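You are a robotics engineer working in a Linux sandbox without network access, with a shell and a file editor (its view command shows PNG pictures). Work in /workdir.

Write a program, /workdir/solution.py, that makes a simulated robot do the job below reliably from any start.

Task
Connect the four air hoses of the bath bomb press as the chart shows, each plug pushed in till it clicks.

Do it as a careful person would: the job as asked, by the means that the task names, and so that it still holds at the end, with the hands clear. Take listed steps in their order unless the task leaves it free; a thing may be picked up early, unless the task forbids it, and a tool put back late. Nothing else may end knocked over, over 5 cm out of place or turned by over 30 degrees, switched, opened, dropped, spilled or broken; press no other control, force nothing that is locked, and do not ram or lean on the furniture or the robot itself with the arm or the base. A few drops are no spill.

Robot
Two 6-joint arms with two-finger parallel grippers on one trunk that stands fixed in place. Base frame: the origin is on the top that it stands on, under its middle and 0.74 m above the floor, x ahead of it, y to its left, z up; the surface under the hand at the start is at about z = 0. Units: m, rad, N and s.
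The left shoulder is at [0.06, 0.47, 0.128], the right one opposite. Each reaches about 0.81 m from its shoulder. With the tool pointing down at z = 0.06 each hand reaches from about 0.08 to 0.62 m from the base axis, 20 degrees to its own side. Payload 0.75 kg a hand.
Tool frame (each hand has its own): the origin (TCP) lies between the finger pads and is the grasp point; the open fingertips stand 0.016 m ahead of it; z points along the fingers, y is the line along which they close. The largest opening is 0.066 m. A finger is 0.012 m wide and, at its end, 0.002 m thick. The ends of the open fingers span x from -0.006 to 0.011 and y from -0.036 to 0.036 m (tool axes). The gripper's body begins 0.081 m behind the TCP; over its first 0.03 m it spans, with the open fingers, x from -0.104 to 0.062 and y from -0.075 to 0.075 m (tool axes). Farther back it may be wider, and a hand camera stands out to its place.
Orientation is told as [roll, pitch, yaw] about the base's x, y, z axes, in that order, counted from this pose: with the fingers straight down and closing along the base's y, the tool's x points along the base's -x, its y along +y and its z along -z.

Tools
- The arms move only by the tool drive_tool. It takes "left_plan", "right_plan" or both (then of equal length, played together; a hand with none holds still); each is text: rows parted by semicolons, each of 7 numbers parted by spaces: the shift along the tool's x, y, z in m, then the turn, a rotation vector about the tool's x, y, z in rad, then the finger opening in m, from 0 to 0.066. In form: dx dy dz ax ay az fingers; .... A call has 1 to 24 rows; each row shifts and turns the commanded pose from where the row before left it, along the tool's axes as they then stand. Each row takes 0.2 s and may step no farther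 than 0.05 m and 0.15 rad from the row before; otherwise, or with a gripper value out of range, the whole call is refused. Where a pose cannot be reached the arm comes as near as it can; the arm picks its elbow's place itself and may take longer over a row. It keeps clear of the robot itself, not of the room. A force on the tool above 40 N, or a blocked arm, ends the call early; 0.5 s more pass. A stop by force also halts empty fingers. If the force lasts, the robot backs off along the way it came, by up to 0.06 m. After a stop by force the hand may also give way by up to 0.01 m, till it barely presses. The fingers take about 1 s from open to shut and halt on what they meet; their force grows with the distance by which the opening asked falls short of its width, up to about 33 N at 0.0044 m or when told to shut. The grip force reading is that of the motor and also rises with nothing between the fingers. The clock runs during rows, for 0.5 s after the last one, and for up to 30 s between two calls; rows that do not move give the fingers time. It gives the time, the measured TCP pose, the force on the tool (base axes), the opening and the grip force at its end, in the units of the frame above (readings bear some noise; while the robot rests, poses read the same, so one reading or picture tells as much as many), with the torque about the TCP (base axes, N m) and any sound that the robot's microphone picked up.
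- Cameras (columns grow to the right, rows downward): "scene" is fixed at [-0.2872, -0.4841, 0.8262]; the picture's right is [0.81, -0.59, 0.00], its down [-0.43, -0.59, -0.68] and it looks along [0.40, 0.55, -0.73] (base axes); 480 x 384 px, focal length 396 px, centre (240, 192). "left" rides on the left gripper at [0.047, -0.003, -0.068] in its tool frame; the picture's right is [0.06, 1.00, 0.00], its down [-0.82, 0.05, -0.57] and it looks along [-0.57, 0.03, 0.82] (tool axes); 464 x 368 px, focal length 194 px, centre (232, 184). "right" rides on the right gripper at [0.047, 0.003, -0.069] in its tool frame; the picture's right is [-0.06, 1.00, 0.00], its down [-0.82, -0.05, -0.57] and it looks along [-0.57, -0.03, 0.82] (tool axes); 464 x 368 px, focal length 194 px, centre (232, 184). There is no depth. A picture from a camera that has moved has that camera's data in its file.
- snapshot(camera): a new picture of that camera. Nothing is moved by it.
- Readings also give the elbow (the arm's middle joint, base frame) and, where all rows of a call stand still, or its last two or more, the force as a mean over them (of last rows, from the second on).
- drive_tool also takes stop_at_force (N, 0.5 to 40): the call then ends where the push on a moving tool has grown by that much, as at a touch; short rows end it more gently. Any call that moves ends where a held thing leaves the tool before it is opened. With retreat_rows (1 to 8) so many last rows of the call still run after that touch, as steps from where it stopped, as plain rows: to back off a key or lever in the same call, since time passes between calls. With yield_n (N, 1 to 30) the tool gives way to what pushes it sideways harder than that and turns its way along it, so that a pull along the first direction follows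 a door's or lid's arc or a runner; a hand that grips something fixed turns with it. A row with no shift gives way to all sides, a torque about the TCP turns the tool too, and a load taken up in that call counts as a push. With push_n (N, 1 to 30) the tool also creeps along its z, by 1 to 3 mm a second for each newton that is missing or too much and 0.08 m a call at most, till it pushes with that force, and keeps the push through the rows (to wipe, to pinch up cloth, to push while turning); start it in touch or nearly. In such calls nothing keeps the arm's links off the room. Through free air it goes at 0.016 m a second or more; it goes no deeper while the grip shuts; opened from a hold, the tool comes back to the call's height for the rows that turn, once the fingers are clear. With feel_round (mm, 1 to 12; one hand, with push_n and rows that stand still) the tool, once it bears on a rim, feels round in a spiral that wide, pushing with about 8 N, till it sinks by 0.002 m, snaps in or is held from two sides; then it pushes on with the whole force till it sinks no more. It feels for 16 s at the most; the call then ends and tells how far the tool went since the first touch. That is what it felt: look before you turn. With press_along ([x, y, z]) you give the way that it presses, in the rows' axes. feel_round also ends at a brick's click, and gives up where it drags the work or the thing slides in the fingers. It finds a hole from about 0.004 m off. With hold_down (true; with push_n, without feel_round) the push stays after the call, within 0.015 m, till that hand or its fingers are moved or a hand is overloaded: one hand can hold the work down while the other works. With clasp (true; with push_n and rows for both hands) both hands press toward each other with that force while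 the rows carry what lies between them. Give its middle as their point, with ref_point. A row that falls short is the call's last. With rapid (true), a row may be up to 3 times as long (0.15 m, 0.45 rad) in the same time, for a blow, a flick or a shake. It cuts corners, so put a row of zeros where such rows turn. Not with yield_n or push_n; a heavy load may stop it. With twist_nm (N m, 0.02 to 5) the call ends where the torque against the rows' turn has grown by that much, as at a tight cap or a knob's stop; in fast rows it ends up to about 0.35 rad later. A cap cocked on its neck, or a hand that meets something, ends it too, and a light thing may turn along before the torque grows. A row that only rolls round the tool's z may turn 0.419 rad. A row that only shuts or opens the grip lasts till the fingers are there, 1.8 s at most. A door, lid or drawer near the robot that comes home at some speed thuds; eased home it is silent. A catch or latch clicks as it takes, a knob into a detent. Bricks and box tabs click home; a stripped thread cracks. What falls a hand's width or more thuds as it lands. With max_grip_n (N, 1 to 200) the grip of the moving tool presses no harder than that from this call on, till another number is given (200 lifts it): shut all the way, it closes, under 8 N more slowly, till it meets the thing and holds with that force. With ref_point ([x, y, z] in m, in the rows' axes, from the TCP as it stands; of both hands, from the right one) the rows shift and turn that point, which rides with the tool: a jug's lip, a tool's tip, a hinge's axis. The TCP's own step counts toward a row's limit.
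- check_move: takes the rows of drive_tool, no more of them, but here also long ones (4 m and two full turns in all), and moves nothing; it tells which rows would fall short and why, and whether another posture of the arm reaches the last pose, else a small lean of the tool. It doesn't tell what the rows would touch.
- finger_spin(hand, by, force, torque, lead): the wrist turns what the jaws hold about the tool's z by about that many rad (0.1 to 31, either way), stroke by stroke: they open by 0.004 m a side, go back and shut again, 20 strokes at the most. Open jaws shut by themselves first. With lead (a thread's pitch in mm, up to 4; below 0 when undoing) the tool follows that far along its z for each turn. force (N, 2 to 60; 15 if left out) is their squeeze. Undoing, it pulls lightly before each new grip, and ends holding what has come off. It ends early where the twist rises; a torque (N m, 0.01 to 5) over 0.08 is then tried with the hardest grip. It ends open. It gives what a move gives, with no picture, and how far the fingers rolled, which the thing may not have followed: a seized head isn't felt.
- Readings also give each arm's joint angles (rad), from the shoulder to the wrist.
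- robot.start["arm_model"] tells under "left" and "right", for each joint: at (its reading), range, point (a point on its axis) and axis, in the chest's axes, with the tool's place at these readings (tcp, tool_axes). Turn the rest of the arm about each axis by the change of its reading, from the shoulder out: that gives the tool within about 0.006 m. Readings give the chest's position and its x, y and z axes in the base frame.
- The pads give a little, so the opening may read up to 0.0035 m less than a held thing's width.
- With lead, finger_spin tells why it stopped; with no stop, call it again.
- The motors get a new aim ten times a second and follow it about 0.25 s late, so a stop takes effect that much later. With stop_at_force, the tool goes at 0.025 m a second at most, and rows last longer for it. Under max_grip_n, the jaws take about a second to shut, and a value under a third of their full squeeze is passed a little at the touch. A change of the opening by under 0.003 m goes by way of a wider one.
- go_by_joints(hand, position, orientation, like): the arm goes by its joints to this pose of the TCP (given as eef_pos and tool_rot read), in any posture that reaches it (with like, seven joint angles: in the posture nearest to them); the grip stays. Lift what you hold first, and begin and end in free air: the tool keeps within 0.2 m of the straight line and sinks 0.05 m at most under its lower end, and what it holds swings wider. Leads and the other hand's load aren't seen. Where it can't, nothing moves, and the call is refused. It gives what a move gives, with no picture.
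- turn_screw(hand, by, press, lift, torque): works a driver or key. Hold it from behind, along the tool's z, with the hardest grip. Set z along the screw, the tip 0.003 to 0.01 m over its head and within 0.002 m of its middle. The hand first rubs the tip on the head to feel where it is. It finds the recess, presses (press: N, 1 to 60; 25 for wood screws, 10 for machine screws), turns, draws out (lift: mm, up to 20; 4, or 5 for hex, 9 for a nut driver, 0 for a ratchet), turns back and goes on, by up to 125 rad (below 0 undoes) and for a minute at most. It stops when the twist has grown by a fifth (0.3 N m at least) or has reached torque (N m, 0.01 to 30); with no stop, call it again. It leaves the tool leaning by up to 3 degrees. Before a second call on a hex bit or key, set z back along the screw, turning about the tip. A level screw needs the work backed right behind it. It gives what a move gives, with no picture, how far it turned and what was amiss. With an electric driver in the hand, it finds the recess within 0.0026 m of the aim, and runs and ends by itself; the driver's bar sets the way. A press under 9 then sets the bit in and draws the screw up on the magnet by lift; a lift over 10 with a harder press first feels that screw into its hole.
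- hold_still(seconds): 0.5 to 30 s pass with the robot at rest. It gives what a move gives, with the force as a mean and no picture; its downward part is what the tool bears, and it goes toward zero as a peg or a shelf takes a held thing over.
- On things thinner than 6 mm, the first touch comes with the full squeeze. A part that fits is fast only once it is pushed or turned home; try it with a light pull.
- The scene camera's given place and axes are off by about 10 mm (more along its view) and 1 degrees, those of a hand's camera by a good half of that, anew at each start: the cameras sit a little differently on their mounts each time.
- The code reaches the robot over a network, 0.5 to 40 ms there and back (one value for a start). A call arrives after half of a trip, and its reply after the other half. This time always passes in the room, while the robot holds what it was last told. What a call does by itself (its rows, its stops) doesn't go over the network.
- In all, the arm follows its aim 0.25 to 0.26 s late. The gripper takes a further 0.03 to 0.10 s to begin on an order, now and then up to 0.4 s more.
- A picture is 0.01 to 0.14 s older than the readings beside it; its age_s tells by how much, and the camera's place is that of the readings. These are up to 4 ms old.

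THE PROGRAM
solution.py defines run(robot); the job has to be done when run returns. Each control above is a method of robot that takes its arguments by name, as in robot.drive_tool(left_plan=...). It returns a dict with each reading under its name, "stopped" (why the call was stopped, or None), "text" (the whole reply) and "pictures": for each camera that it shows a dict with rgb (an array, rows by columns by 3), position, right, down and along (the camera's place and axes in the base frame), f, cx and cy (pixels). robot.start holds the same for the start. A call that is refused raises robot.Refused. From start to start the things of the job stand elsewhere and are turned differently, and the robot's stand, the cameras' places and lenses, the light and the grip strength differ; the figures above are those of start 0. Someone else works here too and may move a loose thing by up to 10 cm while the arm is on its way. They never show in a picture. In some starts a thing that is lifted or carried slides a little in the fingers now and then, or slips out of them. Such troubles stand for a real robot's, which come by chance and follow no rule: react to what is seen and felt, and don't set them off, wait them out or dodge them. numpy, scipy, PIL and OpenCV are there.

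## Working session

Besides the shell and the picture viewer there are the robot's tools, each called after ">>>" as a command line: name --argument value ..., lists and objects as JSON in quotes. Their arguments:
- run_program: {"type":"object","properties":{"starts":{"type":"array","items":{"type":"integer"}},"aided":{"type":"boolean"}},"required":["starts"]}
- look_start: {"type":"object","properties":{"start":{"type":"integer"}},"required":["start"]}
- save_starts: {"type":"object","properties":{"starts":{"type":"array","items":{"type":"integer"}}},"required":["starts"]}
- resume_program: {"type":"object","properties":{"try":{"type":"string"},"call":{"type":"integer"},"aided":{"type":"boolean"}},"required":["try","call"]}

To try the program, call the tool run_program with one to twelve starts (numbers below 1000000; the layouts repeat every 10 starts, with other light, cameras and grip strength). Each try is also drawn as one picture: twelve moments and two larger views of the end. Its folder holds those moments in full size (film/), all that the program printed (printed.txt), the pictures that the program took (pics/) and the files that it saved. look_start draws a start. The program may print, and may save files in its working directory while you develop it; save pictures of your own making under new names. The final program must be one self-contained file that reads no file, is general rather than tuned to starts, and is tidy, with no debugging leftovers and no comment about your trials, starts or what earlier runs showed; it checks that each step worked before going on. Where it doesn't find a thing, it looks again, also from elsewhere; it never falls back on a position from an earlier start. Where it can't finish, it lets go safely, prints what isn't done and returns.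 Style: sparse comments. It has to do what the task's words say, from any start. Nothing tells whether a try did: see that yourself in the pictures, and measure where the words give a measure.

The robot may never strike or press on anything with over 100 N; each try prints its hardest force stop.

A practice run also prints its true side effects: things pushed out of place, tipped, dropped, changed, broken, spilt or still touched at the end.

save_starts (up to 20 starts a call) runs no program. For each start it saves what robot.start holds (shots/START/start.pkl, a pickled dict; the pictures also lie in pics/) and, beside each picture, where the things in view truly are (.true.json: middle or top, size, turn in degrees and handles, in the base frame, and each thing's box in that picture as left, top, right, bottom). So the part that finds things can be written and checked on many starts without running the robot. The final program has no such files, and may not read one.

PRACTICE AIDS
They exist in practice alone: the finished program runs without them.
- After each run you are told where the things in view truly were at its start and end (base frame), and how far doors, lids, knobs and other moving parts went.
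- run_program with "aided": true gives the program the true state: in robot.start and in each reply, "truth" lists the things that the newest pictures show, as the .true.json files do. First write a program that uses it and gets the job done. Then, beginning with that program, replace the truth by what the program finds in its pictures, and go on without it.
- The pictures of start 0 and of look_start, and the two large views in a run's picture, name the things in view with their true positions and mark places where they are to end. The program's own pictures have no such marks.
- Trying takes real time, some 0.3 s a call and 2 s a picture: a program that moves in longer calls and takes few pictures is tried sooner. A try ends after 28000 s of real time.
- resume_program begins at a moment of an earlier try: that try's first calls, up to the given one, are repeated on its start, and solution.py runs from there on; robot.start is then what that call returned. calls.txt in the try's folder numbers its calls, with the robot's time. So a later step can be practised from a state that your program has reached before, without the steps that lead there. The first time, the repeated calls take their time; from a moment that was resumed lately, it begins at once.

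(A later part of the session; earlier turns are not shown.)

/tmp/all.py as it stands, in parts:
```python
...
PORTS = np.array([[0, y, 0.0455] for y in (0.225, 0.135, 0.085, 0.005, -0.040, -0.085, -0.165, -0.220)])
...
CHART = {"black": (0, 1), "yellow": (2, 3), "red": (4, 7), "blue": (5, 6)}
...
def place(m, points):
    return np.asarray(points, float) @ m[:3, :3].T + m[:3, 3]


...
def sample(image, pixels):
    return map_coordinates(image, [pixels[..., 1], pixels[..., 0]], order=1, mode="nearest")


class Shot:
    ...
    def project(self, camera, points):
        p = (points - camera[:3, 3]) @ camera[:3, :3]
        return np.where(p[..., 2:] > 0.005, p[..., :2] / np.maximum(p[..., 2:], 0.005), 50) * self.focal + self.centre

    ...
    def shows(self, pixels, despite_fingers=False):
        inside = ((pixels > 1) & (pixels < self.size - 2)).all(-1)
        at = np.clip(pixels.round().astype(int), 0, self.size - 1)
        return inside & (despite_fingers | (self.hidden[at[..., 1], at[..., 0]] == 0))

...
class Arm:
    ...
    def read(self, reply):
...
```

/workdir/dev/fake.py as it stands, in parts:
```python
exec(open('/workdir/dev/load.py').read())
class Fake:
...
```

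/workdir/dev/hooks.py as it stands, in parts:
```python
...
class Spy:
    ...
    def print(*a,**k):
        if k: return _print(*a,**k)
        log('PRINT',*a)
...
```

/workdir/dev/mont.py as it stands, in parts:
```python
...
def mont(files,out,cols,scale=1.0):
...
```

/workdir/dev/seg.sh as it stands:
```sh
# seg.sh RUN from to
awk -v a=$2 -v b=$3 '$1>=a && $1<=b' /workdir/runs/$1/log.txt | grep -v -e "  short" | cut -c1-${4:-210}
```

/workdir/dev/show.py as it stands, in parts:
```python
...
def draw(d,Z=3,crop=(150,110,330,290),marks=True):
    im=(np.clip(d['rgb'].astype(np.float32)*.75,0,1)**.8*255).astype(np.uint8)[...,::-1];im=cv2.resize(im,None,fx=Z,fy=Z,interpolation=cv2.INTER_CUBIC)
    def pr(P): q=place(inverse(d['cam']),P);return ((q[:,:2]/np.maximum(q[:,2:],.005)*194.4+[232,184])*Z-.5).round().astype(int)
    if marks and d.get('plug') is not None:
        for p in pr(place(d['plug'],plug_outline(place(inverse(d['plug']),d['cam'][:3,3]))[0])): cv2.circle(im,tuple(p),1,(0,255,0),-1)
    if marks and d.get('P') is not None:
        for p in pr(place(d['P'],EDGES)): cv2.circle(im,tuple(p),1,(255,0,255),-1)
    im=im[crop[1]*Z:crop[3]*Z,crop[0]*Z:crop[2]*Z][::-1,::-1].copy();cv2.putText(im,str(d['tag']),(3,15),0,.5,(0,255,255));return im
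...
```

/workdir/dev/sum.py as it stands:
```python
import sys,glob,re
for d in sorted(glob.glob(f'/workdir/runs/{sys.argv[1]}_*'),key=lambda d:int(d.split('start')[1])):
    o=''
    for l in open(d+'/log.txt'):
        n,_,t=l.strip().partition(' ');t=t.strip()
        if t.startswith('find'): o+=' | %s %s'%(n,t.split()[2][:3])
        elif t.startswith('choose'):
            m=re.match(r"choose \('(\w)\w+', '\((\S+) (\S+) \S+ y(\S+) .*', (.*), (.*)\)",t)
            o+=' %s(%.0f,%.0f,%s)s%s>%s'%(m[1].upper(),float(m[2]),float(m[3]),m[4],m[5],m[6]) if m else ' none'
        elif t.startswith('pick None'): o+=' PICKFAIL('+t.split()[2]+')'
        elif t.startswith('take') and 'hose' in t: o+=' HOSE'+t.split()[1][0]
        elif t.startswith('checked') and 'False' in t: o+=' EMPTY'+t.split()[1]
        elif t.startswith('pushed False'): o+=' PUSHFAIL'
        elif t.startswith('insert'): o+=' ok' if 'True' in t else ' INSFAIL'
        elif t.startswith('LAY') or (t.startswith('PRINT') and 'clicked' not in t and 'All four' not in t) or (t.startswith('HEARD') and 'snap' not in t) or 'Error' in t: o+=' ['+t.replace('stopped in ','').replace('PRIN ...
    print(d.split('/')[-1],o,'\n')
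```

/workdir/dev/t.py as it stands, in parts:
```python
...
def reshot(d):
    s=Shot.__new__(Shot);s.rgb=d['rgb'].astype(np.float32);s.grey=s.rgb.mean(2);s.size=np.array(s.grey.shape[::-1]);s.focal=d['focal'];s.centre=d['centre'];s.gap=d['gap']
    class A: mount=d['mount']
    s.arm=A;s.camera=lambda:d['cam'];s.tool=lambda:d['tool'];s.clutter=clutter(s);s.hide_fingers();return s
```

```bash
cd /workdir && python3 dev/sum.py 019 | tail -22; ls runs/019_start29 runs/019_start29/film | head -40; python3 -c "
import pickle
D=pickle.load(open('runs/019_start29/shots.pkl','rb'));print(len(D));print([ (i,d['tag']) for i,d in enumerate(D)][30:])"; bash dev/seg.sh 019_start29 225 335 200 | grep -v -e creep -e bear
```

```text
019_start20  | 35 red R(148,129,82)s-10>7 ok | 74 red R(108,132,82)s0>4 ok | 106 bla L(117,36,90)s20>1 ok | 155 bla none [LAY ASIDE] HOSEl | 203 bla L(142,81,128)s10>0 ok | 237 yel none [LAY ASIDE] HOSEl [yellow stuck: row 9 (left hand): the force on the tool passed its limit at 40 N (the readings are from after t] | 259 yel L(195,21,90)s-20>3 ok | 292 yel R(141,-90,-158)s-30>2 PUSHFAIL ok | 347 blu R(45,-273,-173)s0>6 ok | 380 blu R(50,-315,-165)s10>5 ok 

019_start21  | 35 bla L(224,123,98)s-10>1 ok | 67 bla L(172,153,82)s0>0 ok | 98 yel none [LAY ASIDE] HOSEr | 122 yel L(202,22,90)s0>3 ok | 157 yel L(166,51,112)s-30>2 ok | 195 red R(99,-52,98)s0>7 ok | 230 red R(58,-60,98)s10>4 ok | 263 blu R(126,-88,105)s0>6 ok | 297 blu R(54,-94,120)s-10>5 ok 

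019_start22  | 35 bla L(189,58,112)s-20>1 ok | 71 bla L(146,46,98)s-20>0 ok | 105 yel L(240,16,82)s-10>3 ok | 137 yel L(146,98,90)s-20>2 ok | 167 red R(111,-62,68)s0>7 ok | 202 red none [LAY ASIDE] HOSEl | 269 red R(147,-42,68)s-10>4 ok | 301 blu R(93,-310,-173)s20>6 ok | 345 blu none [LAY ASIDE] HOSEr | 372 blu R(122,-278,-142)s-10>5 ok 

019_start23  | 35 bla L(201,228,98)s0>1 ok | 67 bla L(160,222,90)s-10>0 ok | 100 blu R(102,-226,150)s-10>6 [blue plug for ram UP: the plug sits badly in the fingers] EMPTY6 | 127 blu R(75,-267,180)s0>5 ok | 161 blu R(70,-201,-158)s0>6 ok | 194 yel R(176,69,120)s-30>3 ok | 229 yel L(152,44,90)s-10>2 ok | 262 red R(190,135,150)s-10>7 [red plug for ram DOWN: row 8 (right hand): the force on the tool passed its limit at 40 N (the readings are fr] EMPTY7 | 292 red R(68,148,105)s10>4 ok | 328 red R(189,130,135)s-20>7 ok 

019_start24  | 35 bla L(219,94,75)s0>1 ok | 66 bla L(177,108,68)s0>0 ok | 99 yel R(243,-20,82)s-10>3 ok | 133 yel L(202,14,60)s-10>2 ok | 169 red R(106,-56,90)s-20>7 ok | 200 red R(69,-58,90)s10>4 ok | 236 blu R(108,-201,120)s-30>6 [blue plug for ram UP: the plug sits badly in the fingers] EMPTY6 | 261 blu R(104,-202,98)s-20>6 ok | 293 blu none [LAY ASIDE] HOSEr | 329 blu R(130,-300,-158)s0>5 ok 

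019_start25  | 35 bla L(183,92,60)s0>1 ok | 65 bla L(147,117,45)s0>0 ok | 97 yel R(243,-120,98)s-20>3 ok | 131 yel R(196,-117,90)s-10>2 ok | 162 red R(96,-84,82)s-10>7 ok | 193 red R(54,-81,82)s10>4 ok | 227 blu R(94,-244,-105)s-10>6 ok | 259 blu R(144,-250,-128)s0>5 ok 

019_start26  | 35 bla L(196,156,75)s0>1 ok | 70 bla L(154,174,60)s0>0 ok | 106 yel L(252,63,38)s-10>3 ok | 137 yel L(249,117,23)s-10>2 ok | 169 blu R(99,-256,165)s0>6 ok | 207 blu R(81,-300,-142)s-10>5 ok | 245 red R(117,220,120)s-20>7 ok | 299 red L(212,-78,-135)s20>4 ok 

019_start27  | 35 bla L(171,184,82)s0>1 ok | 66 bla L(130,189,82)s0>0 ok | 101 yel L(240,42,120)s-20>3 ok | 136 yel L(194,32,105)s-20>2 ok | 171 red R(114,87,82)s-10>7 [red plug for ram DOWN: row 11 (right hand): the held thing left the tool; the commanded pose is now the measur] EMPTY7 | 199 red R(156,58,60)s0>7 ok | 236 red R(74,88,82)s-10>4 ok | 278 blu R(78,-231,172)s0>6 ok | 316 blu R(68,-274,-150)s0>5 ok 

019_start28  | 35 red R(102,56,90)s20>7 ok | 78 red none [LAY ASIDE] | 132 red L(218,14,82)s0>4 ok | 167 blu none [LAY ASIDE] HOSEr | 189 blu R(104,-184,150)s20>6 ok | 224 blu R(54,-262,-173)s0>5 ok | 259 yel L(236,188,60)s0>3 ok | 290 yel L(200,204,68)s0>2 ok | 324 bla L(147,162,90)s-10>1 ok | 355 bla L(92,150,75)s0>0 ok 

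019_start29  | 35 bla L(206,166,105)s-10>1 ok | 67 bla L(142,190,75)s0>0 ok | 100 yel L(231,22,90)s-20>3 ok | 132 yel L(208,78,30)s-20>2 ok | 169 blu R(117,-244,172)s-10>6 ok | 200 blu R(93,-291,-142)s0>5 ok | 237 red R(108,68,82)s20>7 [red plug for ram DOWN: row 15 (right hand): the force on the tool passed its limit at 45 N (the readings are f] EMPTY7 | 265 red R(106,78,98)s30>7 [HEARD pop] [red plug for ram DOWN: row 18 (right hand): the force on the tool passed its limit at 204 N (the readings are ] [HEARD thud] EMPTY7 | 329 red R(108,-48,105)s-10>7 ok | 395 red [red stuck: no loose plug was seen] | 430 red [red stuck: no loose plug was seen] | 466 red [red stuck: no loose plug was seen] | 502 red [red stuck: no loose plug was seen] EMPTY2 EMPTY4 | 550 yel none [LAY ASIDE] none [yellow stuck: no plug is within reach] | 566 yel none [LAY ASIDE] none [yellow stuck: no plug is within reach] | 573 yel none [LAY ASIDE] none [yellow stuck: no plug is within reach] | 593 yel none [LAY ASIDE] none [yellow stuck: no plug is within reach] | 609 yel none [LAY ASIDE] none [yellow stuck: no plug is within reach] | 619 yel none [LAY ASIDE] none [yellow stuck: no plug is within reach] | 638 yel none [LAY ASIDE] HOSEl PICKFAIL(0.0296) | 686 red [red stuck: no loose plug was seen] | 722 red [red stuck: no loose plug was seen] | 757 red [red stuck: no loose plug was seen] | 793 red [red stuck: no loose plug was seen] | 829 red [red stuck: no loose plug was seen] | 864 red [red stuck: no loose plug was seen] | 900 red [red stuck: no loose plug was seen] EMPTY2 EMPTY4 | 928 yel none [LAY ASIDE] none [yellow stuck: no plug is within reach] | 950 yel none [LAY ASIDE] none [yellow stuck: no plug is within reach] | 966 yel none [LAY ASIDE] none [yellow stuck: no plug is within reach] [yellow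 stuck: the arm fell short] | 993 yel none [LAY ASIDE] none [yellow stuck: no plug is within reach] | 1009 yel none [LAY ASIDE] none [yellow stuck: no plug is within reach] | 1016 yel none [LAY ASIDE] none [yellow stuck: no plug is within reach] | 1053 red [red stuck: no loose plug was seen] | 1089 red [red stuck: no loose plug was seen] | 1125 red [red stuck: no loose plug was seen] | 1160 red [red stuck: no loose plug was seen] | 1196 red none [LAY ASIDE] PICKFAIL(0.0296) | 1243 red [red stuck: no loose plug was seen] | 1278 red [red stuck: no loose plug was seen] EMPTY2 EMPTY4 [Not done: yellow plug in regulator OUT, red plug in valve A] 

runs/019_start29:
calls.txt
data.pkl
film
film.png
log.txt
pics
printed.txt
shots.pkl
solution.py

runs/019_start29/film:
00_0s.png
01_35s.png
02_88s.png
03_124s.png
04_198s.png
05_272s.png
06_425s.png
07_584s.png
08_721s.png
09_846s.png
10_1040s.png
11_1196s.png
350
[(30, '136 pick_plug'), (31, '139 pick_plug'), (32, '143 pick_plug'), (33, '148 insert'), (34, '169 look_down'), (35, '174 pick_plug'), (36, '176 pick_plug'), (37, '178 pick_plug'), (38, '184 insert'), (39, '200 look_down'), (40, '205 pick_plug'), (41, '207 pick_plug'), (42, '209 pick_plug'), (43, '216 insert'), (44, '237 look_down'), (45, '245 pick_plug'), (46, '248 pick_plug'), (47, '251 pick_plug'), (48, '261 look_down'), (49, '265 look_down'), (50, '298 pick_plug'), (51, '301 pick_plug'), (52, '304 pick_plug'), (53, '312 look_down'), (54, '315 look_down'), (55, '318 look_down'), (56, '321 look_down'), (57, '325 look_down'), (58, '329 look_down'), (59, '333 pick_plug'), (60, '335 pick_plug'), (61, '337 pick_plug'), (62, '343 insert'), (63, '360 look_down'), (64, '363 look_down'), (65, '366 look_down'), (66, '369 look_down'), (67, '372 look_down'), (68, '376 look_down'),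 (69, '380 look_down'), (70, '384 look_down'), (71, '388 look_down'), (72, '392 look_down'), (73, '395 look_down'), (74, '399 look_down'), (75, '402 look_down'), (76, '405 look_down'), (77, '408 look_down'), (78, '411 look_down'), (79, '414 look_down'), (80, '417 look_down'), (81, '421 look_down'), (82, '424 look_down'), (83, '427 look_down'), (84, '430 look_down'), (85, '433 look_down'), (86, '436 look_down'), (87, '439 look_down'), (88, '442 look_down'), (89, '445 look_down'), (90, '449 look_down'), (91, '452 look_down'), (92, '456 look_down'), (93, '459 look_down'), (94, '463 look_down'), (95, '466 look_down'), (96, '469 look_down'), (97, '472 look_down'), (98, '475 look_down'), (99, '478 look_down'), (100, '481 look_down'), (101, '485 look_down'), (102, '488 look_down'), (103, '492 look_down'), (104, '495 look_down'), (105, '499 look_down'), (106, '502 look_down'), (107, '506 look_down'), (108, '509 look_down'), (109, '512 look_down'), (110, '515 look_down'), (111, '518 look_down'), (112, '521 look_down'), (113, '525 look_down'), (114, '528 look_down'), (115, '532 look_down'), (116, '535 look_down'), (117, '538 look_down'), (118, '541 look_down'), (119, '544 look_down'), (120, '547 look_down'), (121, '550 look_down'), (122, '553 look_down'), (123, '557 look_down'), (124, '560 look_down'), (125, '563 look_down'), (126, '566 look_down'), (127, '570 look_down'), (128, '573 look_down'), (129, '576 look_down'), (130, '579 look_down'), (131, '582 look_down'), (132, '586 look_down'), (133, '590 look_down'), (134, '593 look_down'), (135, '596 look_down'), (136, '600 look_down'), (137, '603 look_down'), (138, '606 look_down'), (139, '609 look_down'), (140, '613 look_down'), (141, '619 look_down'), (142, '622 look_down'), (143, '625 look_down'), (144, '628 look_down'), (145, '631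 look_down'), (146, '635 look_down'), (147, '638 look_down'), (148, '641 look_down'), (149, '647 pick_hose'), (150, '652 look_down'), (151, '655 look_down'), (152, '659 look_down'), (153, '662 look_down'), (154, '665 look_down'), (155, '669 look_down'), (156, '672 look_down'), (157, '676 look_down'), (158, '679 look_down'), (159, '683 look_down'), (160, '686 look_down'), (161, '689 look_down'), (162, '692 look_down'), (163, '695 look_down'), (164, '698 look_down'), (165, '701 look_down'), (166, '705 look_down'), (167, '708 look_down'), (168, '712 look_down'), (169, '715 look_down'), (170, '719 look_down'), (171, '722 look_down'), (172, '726 look_down'), (173, '729 look_down'), (174, '732 look_down'), (175, '735 look_down'), (176, '738 look_down'), (177, '741 look_down'), (178, '744 look_down'), (179, '748 look_down'), (180, '751 look_down'), (181, '754 look_down'), (182, '757 look_down'), (183, '760 look_down'), (184, '763 look_down'), (185, '766 look_down'), (186, '769 look_down'), (187, '772 look_down'), (188, '776 look_down'), (189, '779 look_down'), (190, '783 look_down'), (191, '786 look_down'), (192, '790 look_down'), (193, '793 look_down'), (194, '796 look_down'), (195, '799 look_down'), (196, '802 look_down'), (197, '805 look_down'), (198, '808 look_down'), (199, '812 look_down'), (200, '815 look_down'), (201, '819 look_down'), (202, '822 look_down'), (203, '826 look_down'), (204, '829 look_down'), (205, '833 look_down'), (206, '836 look_down'), (207, '839 look_down'), (208, '842 look_down'), (209, '845 look_down'), (210, '848 look_down'), (211, '851 look_down'), (212, '855 look_down'), (213, '858 look_down'), (214, '861 look_down'), (215, '864 look_down'), (216, '867 look_down'), (217, '870 look_down'), (218, '873 look_down'), (219, '876 look_down'), (220, '879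 look_down'), (221, '883 look_down'), (222, '886 look_down'), (223, '890 look_down'), (224, '893 look_down'), (225, '897 look_down'), (226, '900 look_down'), (227, '903 look_down'), (228, '906 look_down'), (229, '909 look_down'), (230, '912 look_down'), (231, '915 look_down'), (232, '918 look_down'), (233, '922 look_down'), (234, '925 look_down'), (235, '928 look_down'), (236, '931 look_down'), (237, '937 look_down'), (238, '940 look_down'), (239, '943 look_down'), (240, '947 look_down'), (241, '950 look_down'), (242, '953 look_down'), (243, '957 look_down'), (244, '960 look_down'), (245, '963 look_down'), (246, '966 look_down'), (247, '970 look_down'), (248, '975 look_down'), (249, '978 look_down'), (250, '981 look_down'), (251, '984 look_down'), (252, '987 look_down'), (253, '990 look_down'), (254, '993 look_down'), (255, '996 look_down'), (256, '1000 look_down'), (257, '1003 look_down'), (258, '1006 look_down'), (259, '1009 look_down'), (260, '1013 look_down'), (261, '1016 look_down'), (262, '1019 look_down'), (263, '1022 look_down'), (264, '1025 look_down'), (265, '1028 look_down'), (266, '1031 look_down'), (267, '1034 look_down'), (268, '1037 look_down'), (269, '1040 look_down'), (270, '1044 look_down'), (271, '1047 look_down'), (272, '1050 look_down'), (273, '1053 look_down'), (274, '1056 look_down'), (275, '1059 look_down'), (276, '1062 look_down'), (277, '1065 look_down'), (278, '1068 look_down'), (279, '1072 look_down'), (280, '1075 look_down'), (281, '1079 look_down'), (282, '1082 look_down'), (283, '1086 look_down'), (284, '1089 look_down'), (285, '1092 look_down'), (286, '1095 look_down'), (287, '1098 look_down'), (288, '1101 look_down'), (289, '1104 look_down'), (290, '1108 look_down'), (291, '1111 look_down'), (292, '1115 look_down'), (293, '1118 look_down'),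 (294, '1122 look_down'), (295, '1125 look_down'), (296, '1129 look_down'), (297, '1132 look_down'), (298, '1135 look_down'), (299, '1138 look_down'), (300, '1141 look_down'), (301, '1144 look_down'), (302, '1147 look_down'), (303, '1151 look_down'), (304, '1154 look_down'), (305, '1157 look_down'), (306, '1160 look_down'), (307, '1163 look_down'), (308, '1166 look_down'), (309, '1169 look_down'), (310, '1172 look_down'), (311, '1175 look_down'), (312, '1179 look_down'), (313, '1182 look_down'), (314, '1186 look_down'), (315, '1189 look_down'), (316, '1193 look_down'), (317, '1196 look_down'), (318, '1199 look_down'), (319, '1204 pick_plug'), (320, '1208 look_down'), (321, '1211 look_down'), (322, '1214 look_down'), (323, '1217 look_down'), (324, '1221 look_down'), (325, '1225 look_down'), (326, '1229 look_down'), (327, '1233 look_down'), (328, '1236 look_down'), (329, '1240 look_down'), (330, '1243 look_down'), (331, '1247 look_down'), (332, '1250 look_down'), (333, '1253 look_down'), (334, '1256 look_down'), (335, '1259 look_down'), (336, '1262 look_down'), (337, '1265 look_down'), (338, '1269 look_down'), (339, '1272 look_down'), (340, '1275 look_down'), (341, '1278 look_down'), (342, '1282 look_down'), (343, '1285 look_down'), (344, '1288 look_down'), (345, '1291 look_down'), (346, '1294 look_down'), (347, '1297 look_down'), (348, '1301 look_down'), (349, '1304 look_down')]
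229 HEARD snap
232   pushed True
232 insert True
232 PRINT blue plug clicked into valve B
237 find #44 red ['1.00(66.0 70.5 7.4 y82 p0.0)', '1.00(108.0 67.5 7.4 y82 p0.0)'] [(64, 74, 7, 85, 90), (105, 71, 8, -97, 90)]
243 choose ('right', '(108.0 67.5 7.4 y82 p0.0)', 20, 7)
243 take right (108.0 67.5 7.4 y82 p0.0) 20 32 plug 4.5
245   fit #45 (108.0 69.2 6.7 y85 p0.8) 0.82 [(64, 74, 7, 85, 90), (105, 71, 8, -97, 90)]
245   room 1.23 [-6.  0.] 33.8
248   fit #46 (108.1 69.0 7.2 y85 p0.1) 0.84 [(64, 74, 7, 85, 90), (105, 71, 8, -97, 90)]
251   fit #47 (108.1 69.1 7.3 y85 p-0.1) 0.84 [(64, 74, 7, 85, 90), (105, 71, 8, -97, 90)]
253 pick (x-1.4 y-0.0 z15.6 tilt32.3 yaw-0.0) 0.0135 [-0.7  0.8  4.4]
254 STOPPED stopped in row 15 (right hand): the force on the tool passed its limit at 45 N (the readings are from after the stop); the commanded pose is now the measured one
254 PRINT red plug for ram DOWN: stopped in row 15 (right hand): the force on the tool passed its limit at 45 N (the readings are from after the stop); the commanded pose is now the measured one
256 set down (108.9 63.3 20.9 y102 p32.0) 0.0138
261 checked 7 False
265 find #49 red ['1.00(66.0 69.0 7.4 y82 p0.0)', '0.91(106.5 78.0 7.4 y98 p0.0)'] [(63, 74, 8, 85, 90), (103, 81, 8, -85, 90)]
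295 choose ('right', '(106.5 78.0 7.4 y98 p0.0)', 30, 7)
295 take right (106.5 78.0 7.4 y98 p0.0) 30 32 plug 6.2
298   fit #50 (104.9 80.4 6.3 y96 p0.6) 0.95 [(63, 74, 8, 85, 90), (103, 81, 8, -85, 90)]
298   room 0.49 [0. 0.] 39.7
301   fit #51 (105.3 80.2 7.0 y97 p-0.3) 0.96 [(63, 74, 8, 85, 90), (103, 81, 8, -85, 90)]
304   fit #52 (105.6 80.0 7.6 y97 p-0.5) 0.92 [(63, 74, 8, 85, 90), (103, 81, 8, -85, 90)]
306 pick (x3.4 y0.0 z13.9 tilt32.7 yaw-0.0) 0.0138 [-1.1 -4.   3. ]
307 HEARD pop
307 STOPPED stopped in row 18 (right hand): the force on the tool passed its limit at 204 N (the readings are from after the stop); the commanded pose is now the measured one
307 PRINT red plug for ram DOWN: stopped in row 18 (right hand): the force on the tool passed its limit at 204 N (the readings are from after the stop); the commanded pose is now the measured one
308 HEARD thud
312 checked 7 False
329 find #58 red ['1.00(58.5 75.0 7.4 y98 p0.0)', '0.98(108.0 -48.0 7.4 y105 p0.0)'] [(103, -46, 8, 99, 88), (125, -126, 100, -61, 21)]
331 choose ('right', '(108.0 -48.0 7.4 y105 p0.0)', -10, 7)
331 take right (108.0 -48.0 7.4 y105 p0.0) -10 32 plug 3.8
333   fit #59 (110.1 -46.3 6.0 y98 p1.8) 0.71 [(106, -45, 8, 99, 90), (85, -31, 36, 71, 56)]
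333   room 1.69 [3. 0.] 29.6
335   fit #60 (111.0 -45.1 5.4 y98 p2.9) 0.50 [(107, -45, 8, -83, 90), (87, -23, 10, 86, 74)]
```

```bash
cd /workdir && python3 dev/show.py 019_start29 f 44 45 47 48 49 50 53 54 55 56 57 58; cat dev/load.py dev/mont.py; cat runs/019_start29/printed.txt | head
```

```text
import glob,sys,pickle,os
sys.path.insert(0,'/workdir/dev')
from mont import mont
exec(compile(''.join(open(f).read() for f in sorted(glob.glob('/workdir/src/*.py'))),'/tmp/all.py','exec'))
open('/tmp/all.py','w').write(''.join(open(f).read() for f in sorted(glob.glob('/workdir/src/*.py'))))
np.set_printoptions(precision=4,suppress=True,linewidth=200)
import sys,cv2,numpy as np
def mont(files,out,cols,scale=1.0):
    ims=[cv2.imread(f) if isinstance(f,str) else f for f in files]
    ims=[cv2.resize(i,None,fx=scale,fy=scale,interpolation=cv2.INTER_CUBIC) for i in ims]
    h=max(i.shape[0] for i in ims);w=max(i.shape[1] for i in ims)
    rows=(len(ims)+cols-1)//cols
    M=np.zeros((rows*h,cols*w,3),np.uint8)
    for k,i in enumerate(ims):
        M[k//cols*h:k//cols*h+i.shape[0],k%cols*w:k%cols*w+i.shape[1]]=i
    cv2.imwrite(out,M)
if __name__=='__main__':
    mont(sys.argv[4:],sys.argv[1],int(sys.argv[2]),float(sys.argv[3]))
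seated 6 cpu 78
```

View /workdir/dev/a.png

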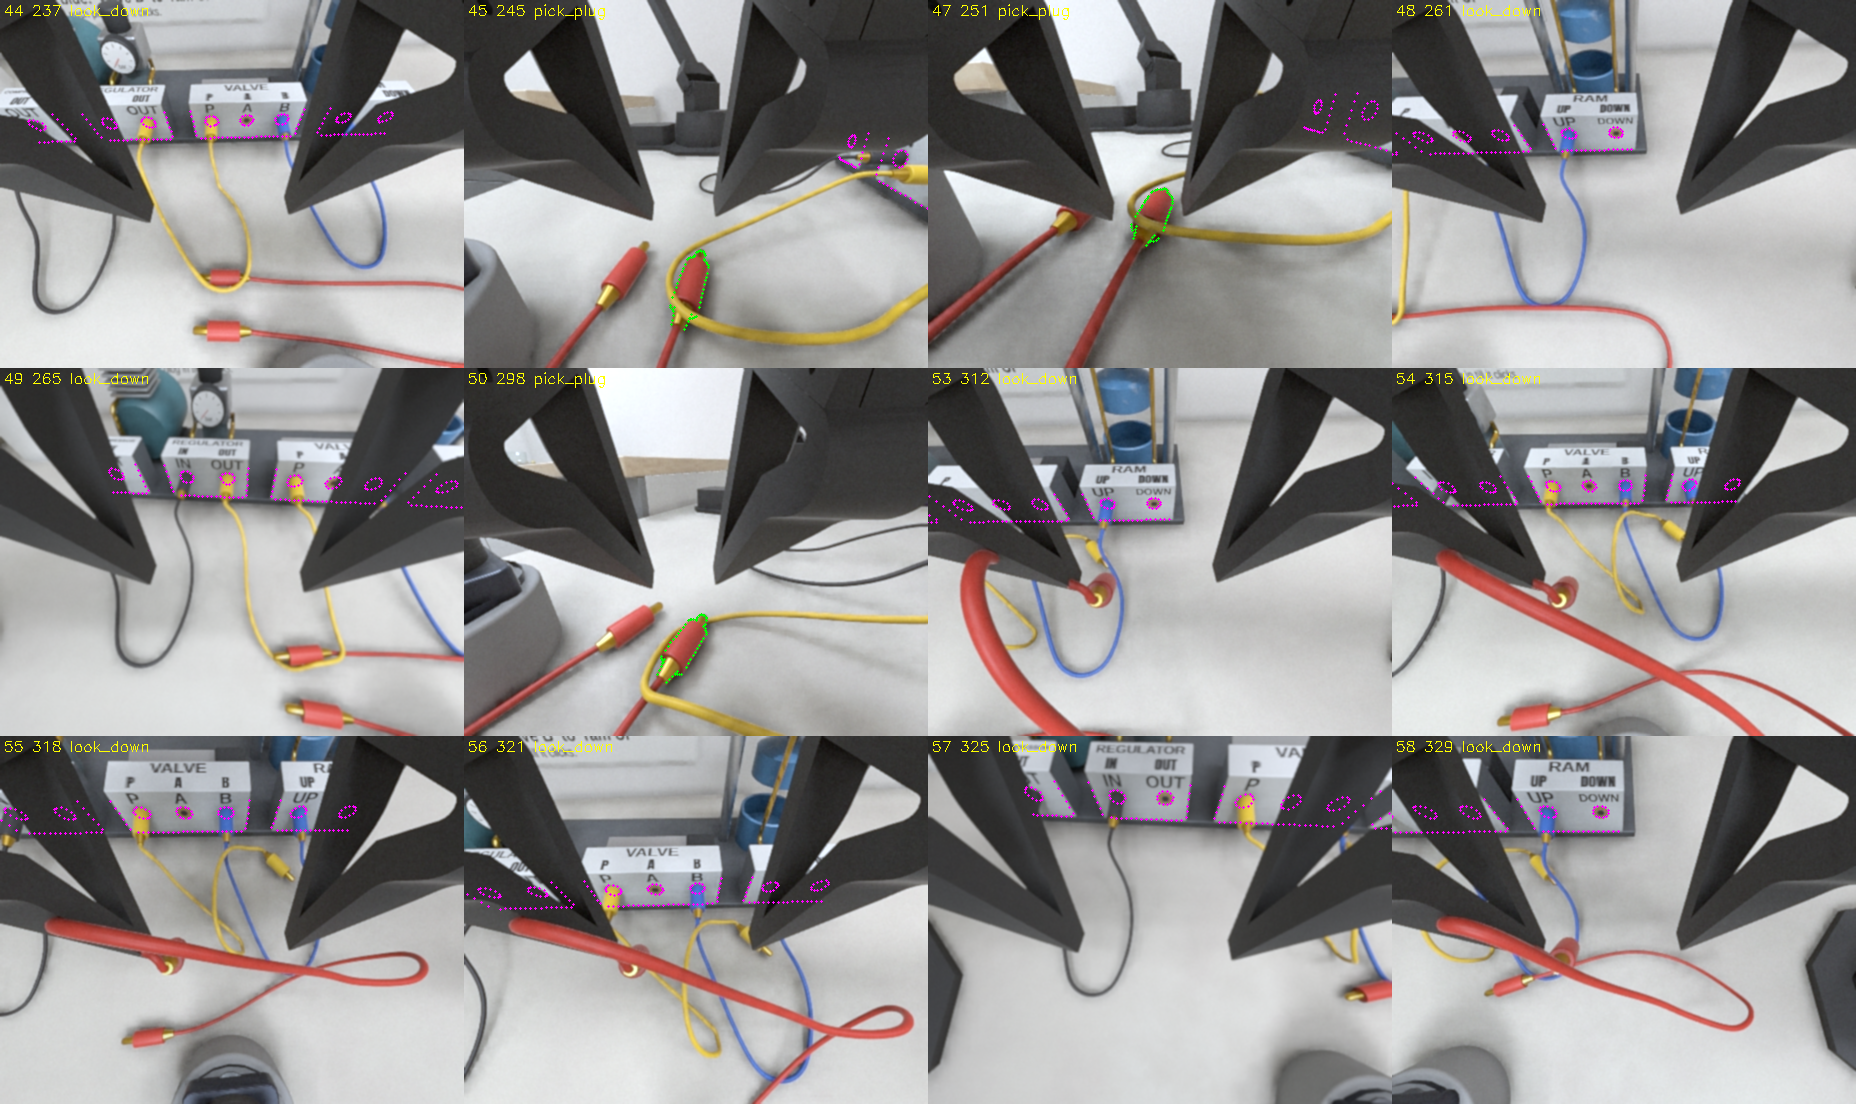

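View /workdir/runs/019_start29/film.png

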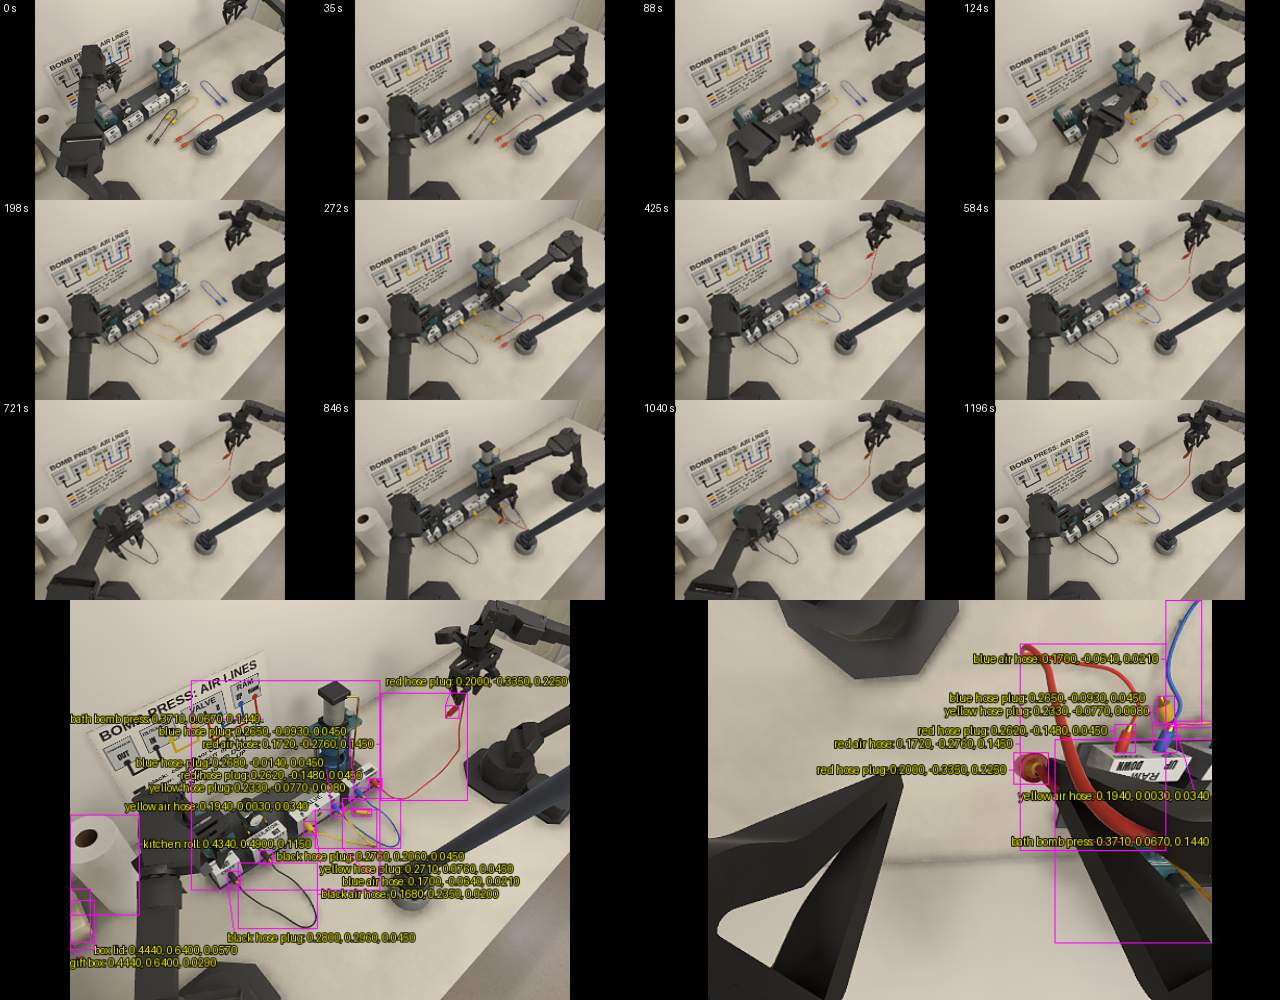

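```bash
cd /workdir && cat > dev/pickshots.py <<'E'
exec(open('/workdir/dev/show.py').read().split("if __name__")[0])
ims=[]
for a in sys.argv[1:]:
    run,lo,hi=a.split(':')
    D=pickle.load(open(f'/workdir/runs/{run}/shots.pkl','rb'))
    for i,d in enumerate(D):
        if int(lo)<=int(d['tag'].split()[0])<=int(hi): ims.append(draw(dict(d,tag=f"{run[-2:]} #{i} {d['tag']}",P=None),1,(0,0,464,368)))
print(len(ims));mont(ims[:16],'/workdir/dev/a.png',4)
E
python3 dev/pickshots.py 019_start23:262:292 019_start20:237:259 019_start27:171:199; for a in "019_start23 262 292" "019_start20 237 259" "019_start27 171 199"; do bash dev/seg.sh $a 160 | grep -v -e creep -e bear -e "fit #"; done
```

```text
19
262 find #50 red ['1.00(69.0 150.0 7.4 y120 p0.0)', '0.96(190.5 135.0 7.4 y150 p0.0)'] [(71, 148, 8, 120, 90), (189, 133, 8, -25, 90)]
265 choose ('right', '(190.5 135.0 7.4 y150 p0.0)', -10, 7)
265 take right (190.5 135.0 7.4 y150 p0.0) -10 25 plug 4.8
267   room 0.01 [0. 0.] 33.4
277 pick (x4.3 y0.0 z14.6 tilt24.9 yaw0.0) 0.0136 [2.2 2.5 4.4]
278 STOPPED stopped in row 8 (right hand): the force on the tool passed its limit at 40 N (the readings are from after the stop); the commanded pose is now the 
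278 PRINT red plug for ram DOWN: stopped in row 8 (right hand): the force on the tool passed its limit at 40 N (the readings are from after the stop); the comma
280 set down (192.3 133.5 20.8 y140 p25.0) 0.0136
285 checked 7 False
292 find #56 red ['0.95(67.5 148.5 7.4 y105 p0.0)', '0.87(187.5 129.0 7.4 y135 p0.0)'] [(69, 146, 8, 113, 90), (189, 127, 8, -43, 90)]
237 find #37 yellow ['0.90(201.0 -0.0 7.4 y82 p0.0)', '0.87(183.0 7.5 7.4 y98 p0.0)'] [(185, 9, 7, -82, 90), (202, 2, 7, 87, 90)]
237 choose None
237 LAY ASIDE
243 take left (189.7 -89.3 3.0 y79 p-0.0) 0 0 hose 3.3
245   room 0.00 [0.  1.3] 17.5
253 pick (x3.2 y-0.2 z17.4 tilt-0.2 yaw0.2) 0.0046 [ 0.5  5.1 13.6]
254 STOPPED stopped in row 9 (left hand): the force on the tool passed its limit at 40 N (the readings are from after the stop); the commanded pose is now the m
254 PRINT yellow stuck: stopped in row 9 (left hand): the force on the tool passed its limit at 40 N (the readings are from after the stop); the commanded pose 
259 find #40 yellow ['0.93(195.0 21.0 7.4 y90 p0.0)', '0.84(136.5 -99.0 7.4 y-158 p0.0)'] [(197, 27, 8, -90, 90), (142, -98, 9, 105, 83)]
171 find #34 red ['1.00(73.5 88.5 7.4 y82 p0.0)', '1.00(114.0 87.0 7.4 y82 p0.0)'] [(71, 89, 7, 88, 90), (110, 87, 8, 88, 90)]
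174 choose ('right', '(114.0 87.0 7.4 y82 p0.0)', -10, 7)
174 take right (114.0 87.0 7.4 y82 p0.0) -10 32 plug 2.8
177   room 0.02 [0.3 1.2] 30.9
183 pick (x3.6 y-0.0 z12.7 tilt33.1 yaw0.0) 0.0136 [ 0.6 -0.2  4.9]
184 STOPPED stopped in row 11 (right hand): the held thing left the tool; the commanded pose is now the measured one
184 PRINT red plug for ram DOWN: stopped in row 11 (right hand): the held thing left the tool; the commanded pose is now the measured one
189 checked 7 False
199 find #41 red ['1.00(72.0 87.0 7.4 y90 p0.0)', '1.00(156.0 58.5 7.4 y60 p0.0)'] [(70, 89, 8, 88, 90), (154, 60, 11, 72, 95)]
```

View /workdir/dev/a.png

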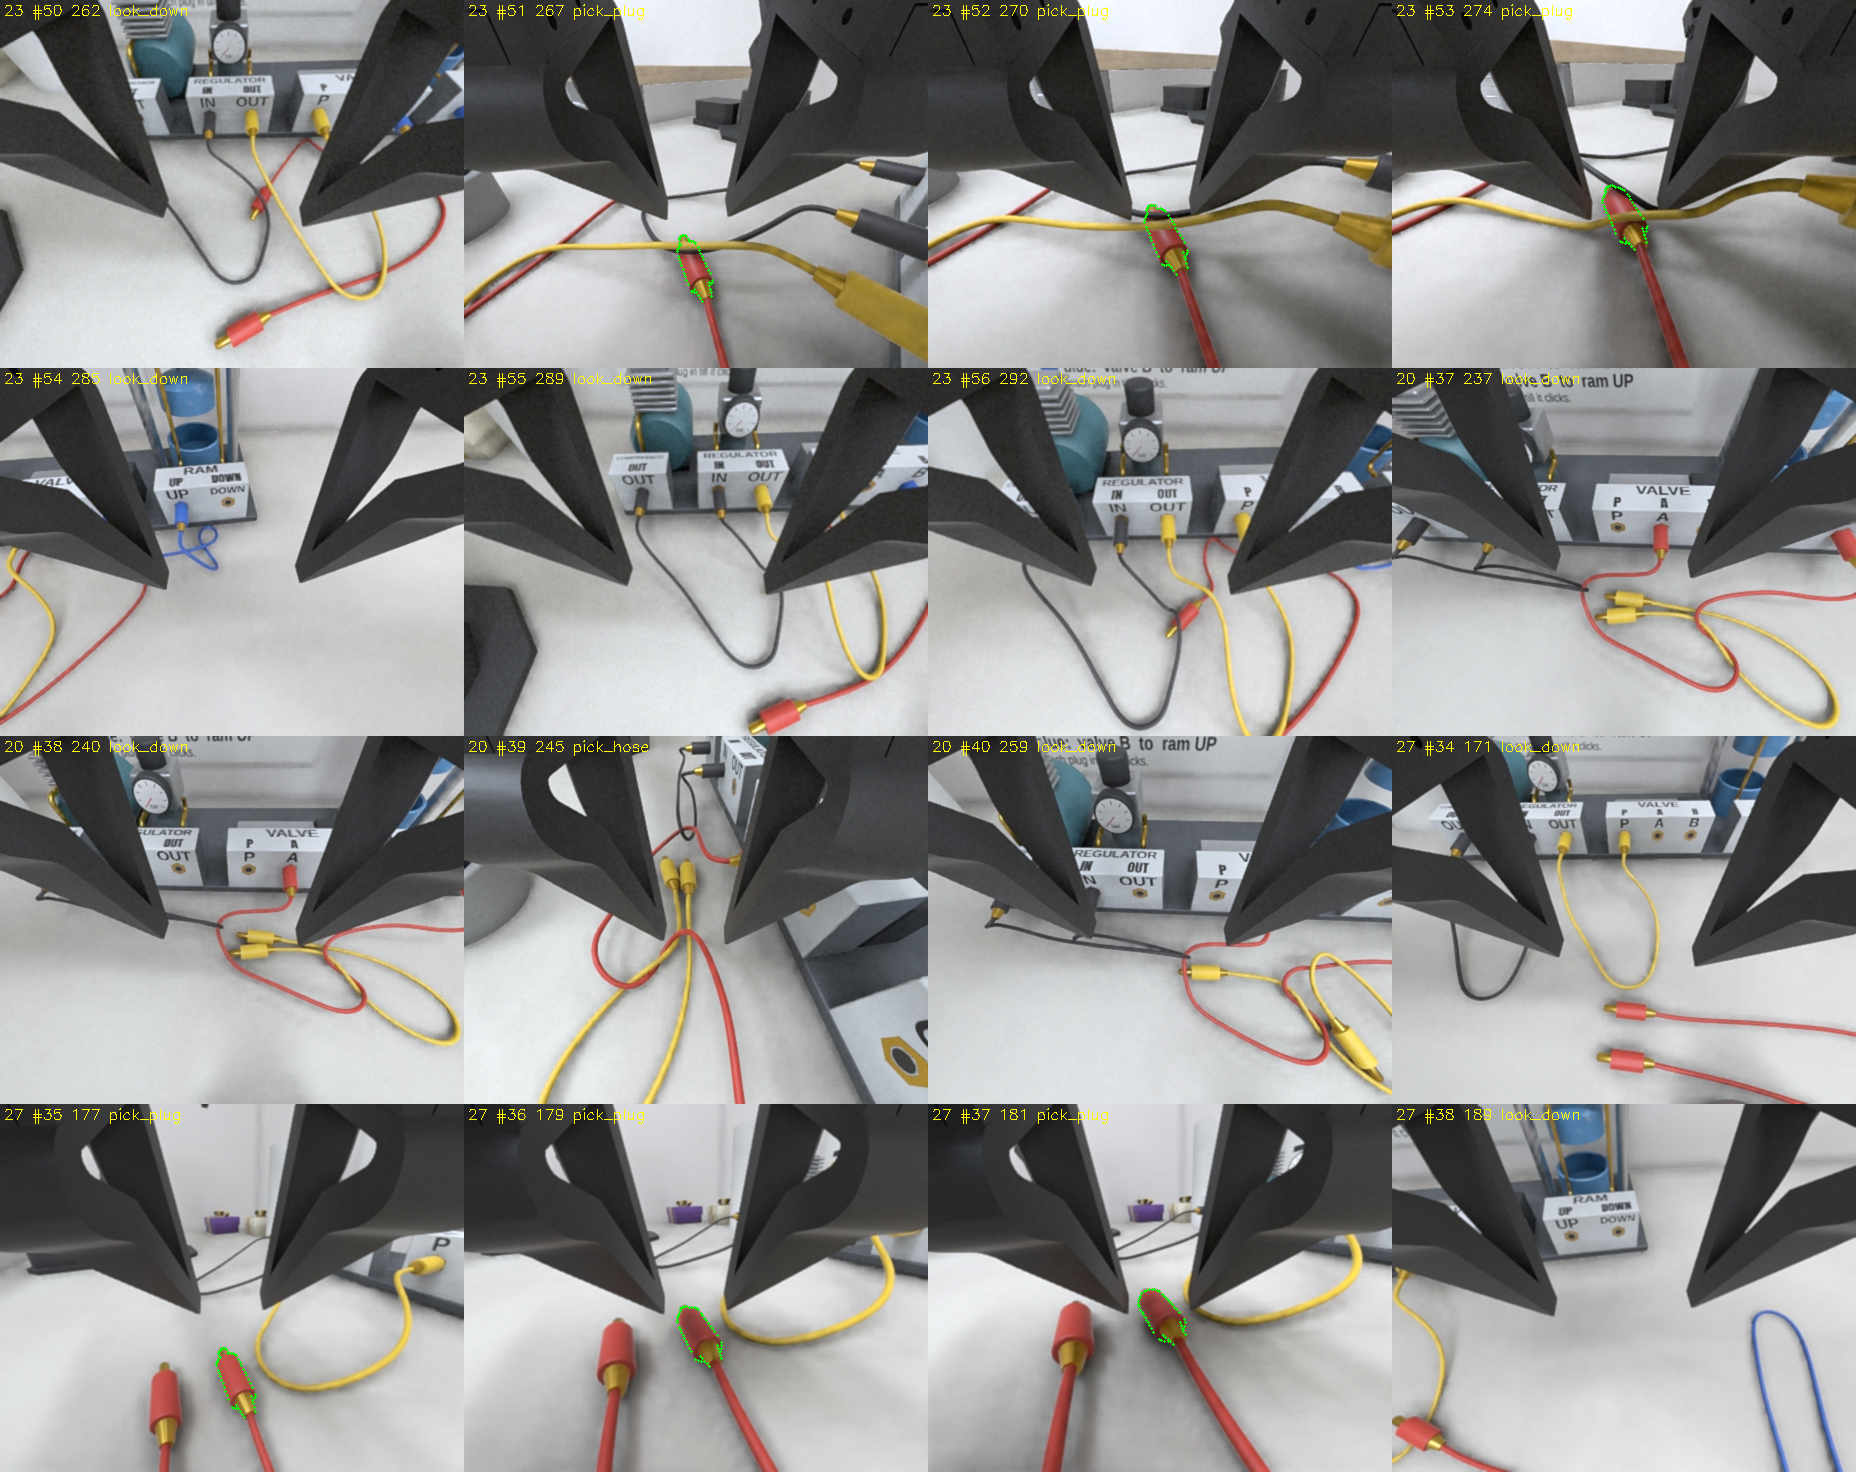

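```bash
cd /workdir && cat > dev/top.py <<'E'
exec(open('/workdir/dev/load.py').read())
def top(D,idx,S=1000):
    P=[d['P'] for d in D if d['P'] is not None][0]
    xs=np.arange(0.03,-0.33,-1/S);ys=np.arange(0.33,-0.5,-1/S)
    g=np.stack(np.meshgrid(xs,ys,indexing='ij'),-1);pts=place(P,np.concatenate([g,np.full(g.shape[:2]+(1,),0.003)],-1))
    out=np.zeros(g.shape[:2]+(3,));best=np.zeros(g.shape[:2])
    for i in idx:
        d=D[i];s=reshot(d);px=s.project(d['cam'],pts);ok=s.shows(px)
        v=d['cam'][:3,3]-pts;w=ok*v[...,2]/np.linalg.norm(v,axis=-1)**3
        im=np.stack([sample(s.rgb[...,k],px) for k in range(3)],-1);m=w>best;out[m]=im[m];best[m]=w[m]
    im=(np.clip(out*.75,0,1)**.8*255).astype(np.uint8)[...,::-1].copy()
    for c,col in zip(CHART,((0,0,0),(0,200,255),(0,0,255),(255,0,0))):
        for k in CHART[c]: cv2.circle(im,(int((0.33-PORTS[k,1])*S),int(.03*S)),6,col,-1)
    return im
exec(open('/workdir/dev/t.py').read().split("load.py').read())")[-1])
if __name__=='__main__':
    ims=[]
    for r in sys.argv[1:]:
        D=pickle.load(open(f'/workdir/runs/{r}/shots.pkl','rb'));im=top(D,[5,6,12,13],750);cv2.putText(im,r,(3,15),0,.5,(0,255,255));ims.append(im)
    mont(ims,'/workdir/dev/a.png',3)
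E
cat dev/t.py dev/fake.py; python3 dev/top.py 019_start2{0,1,2,3,4,5,6,7,8,9}
```

```text
exec(open('/workdir/dev/fake.py').read())
def reshot(d):
    s=Shot.__new__(Shot);s.rgb=d['rgb'].astype(np.float32);s.grey=s.rgb.mean(2);s.size=np.array(s.grey.shape[::-1]);s.focal=d['focal'];s.centre=d['centre'];s.gap=d['gap']
    class A: mount=d['mount']
    s.arm=A;s.camera=lambda:d['cam'];s.tool=lambda:d['tool'];s.clutter=clutter(s);s.hide_fingers();return s
exec(open('/workdir/dev/load.py').read())
class Fake:
    class Refused(Exception): pass
    start=pickle.load(open('/workdir/shots/6/start.pkl','rb'))
    def check_move(s,**k): return {}
```

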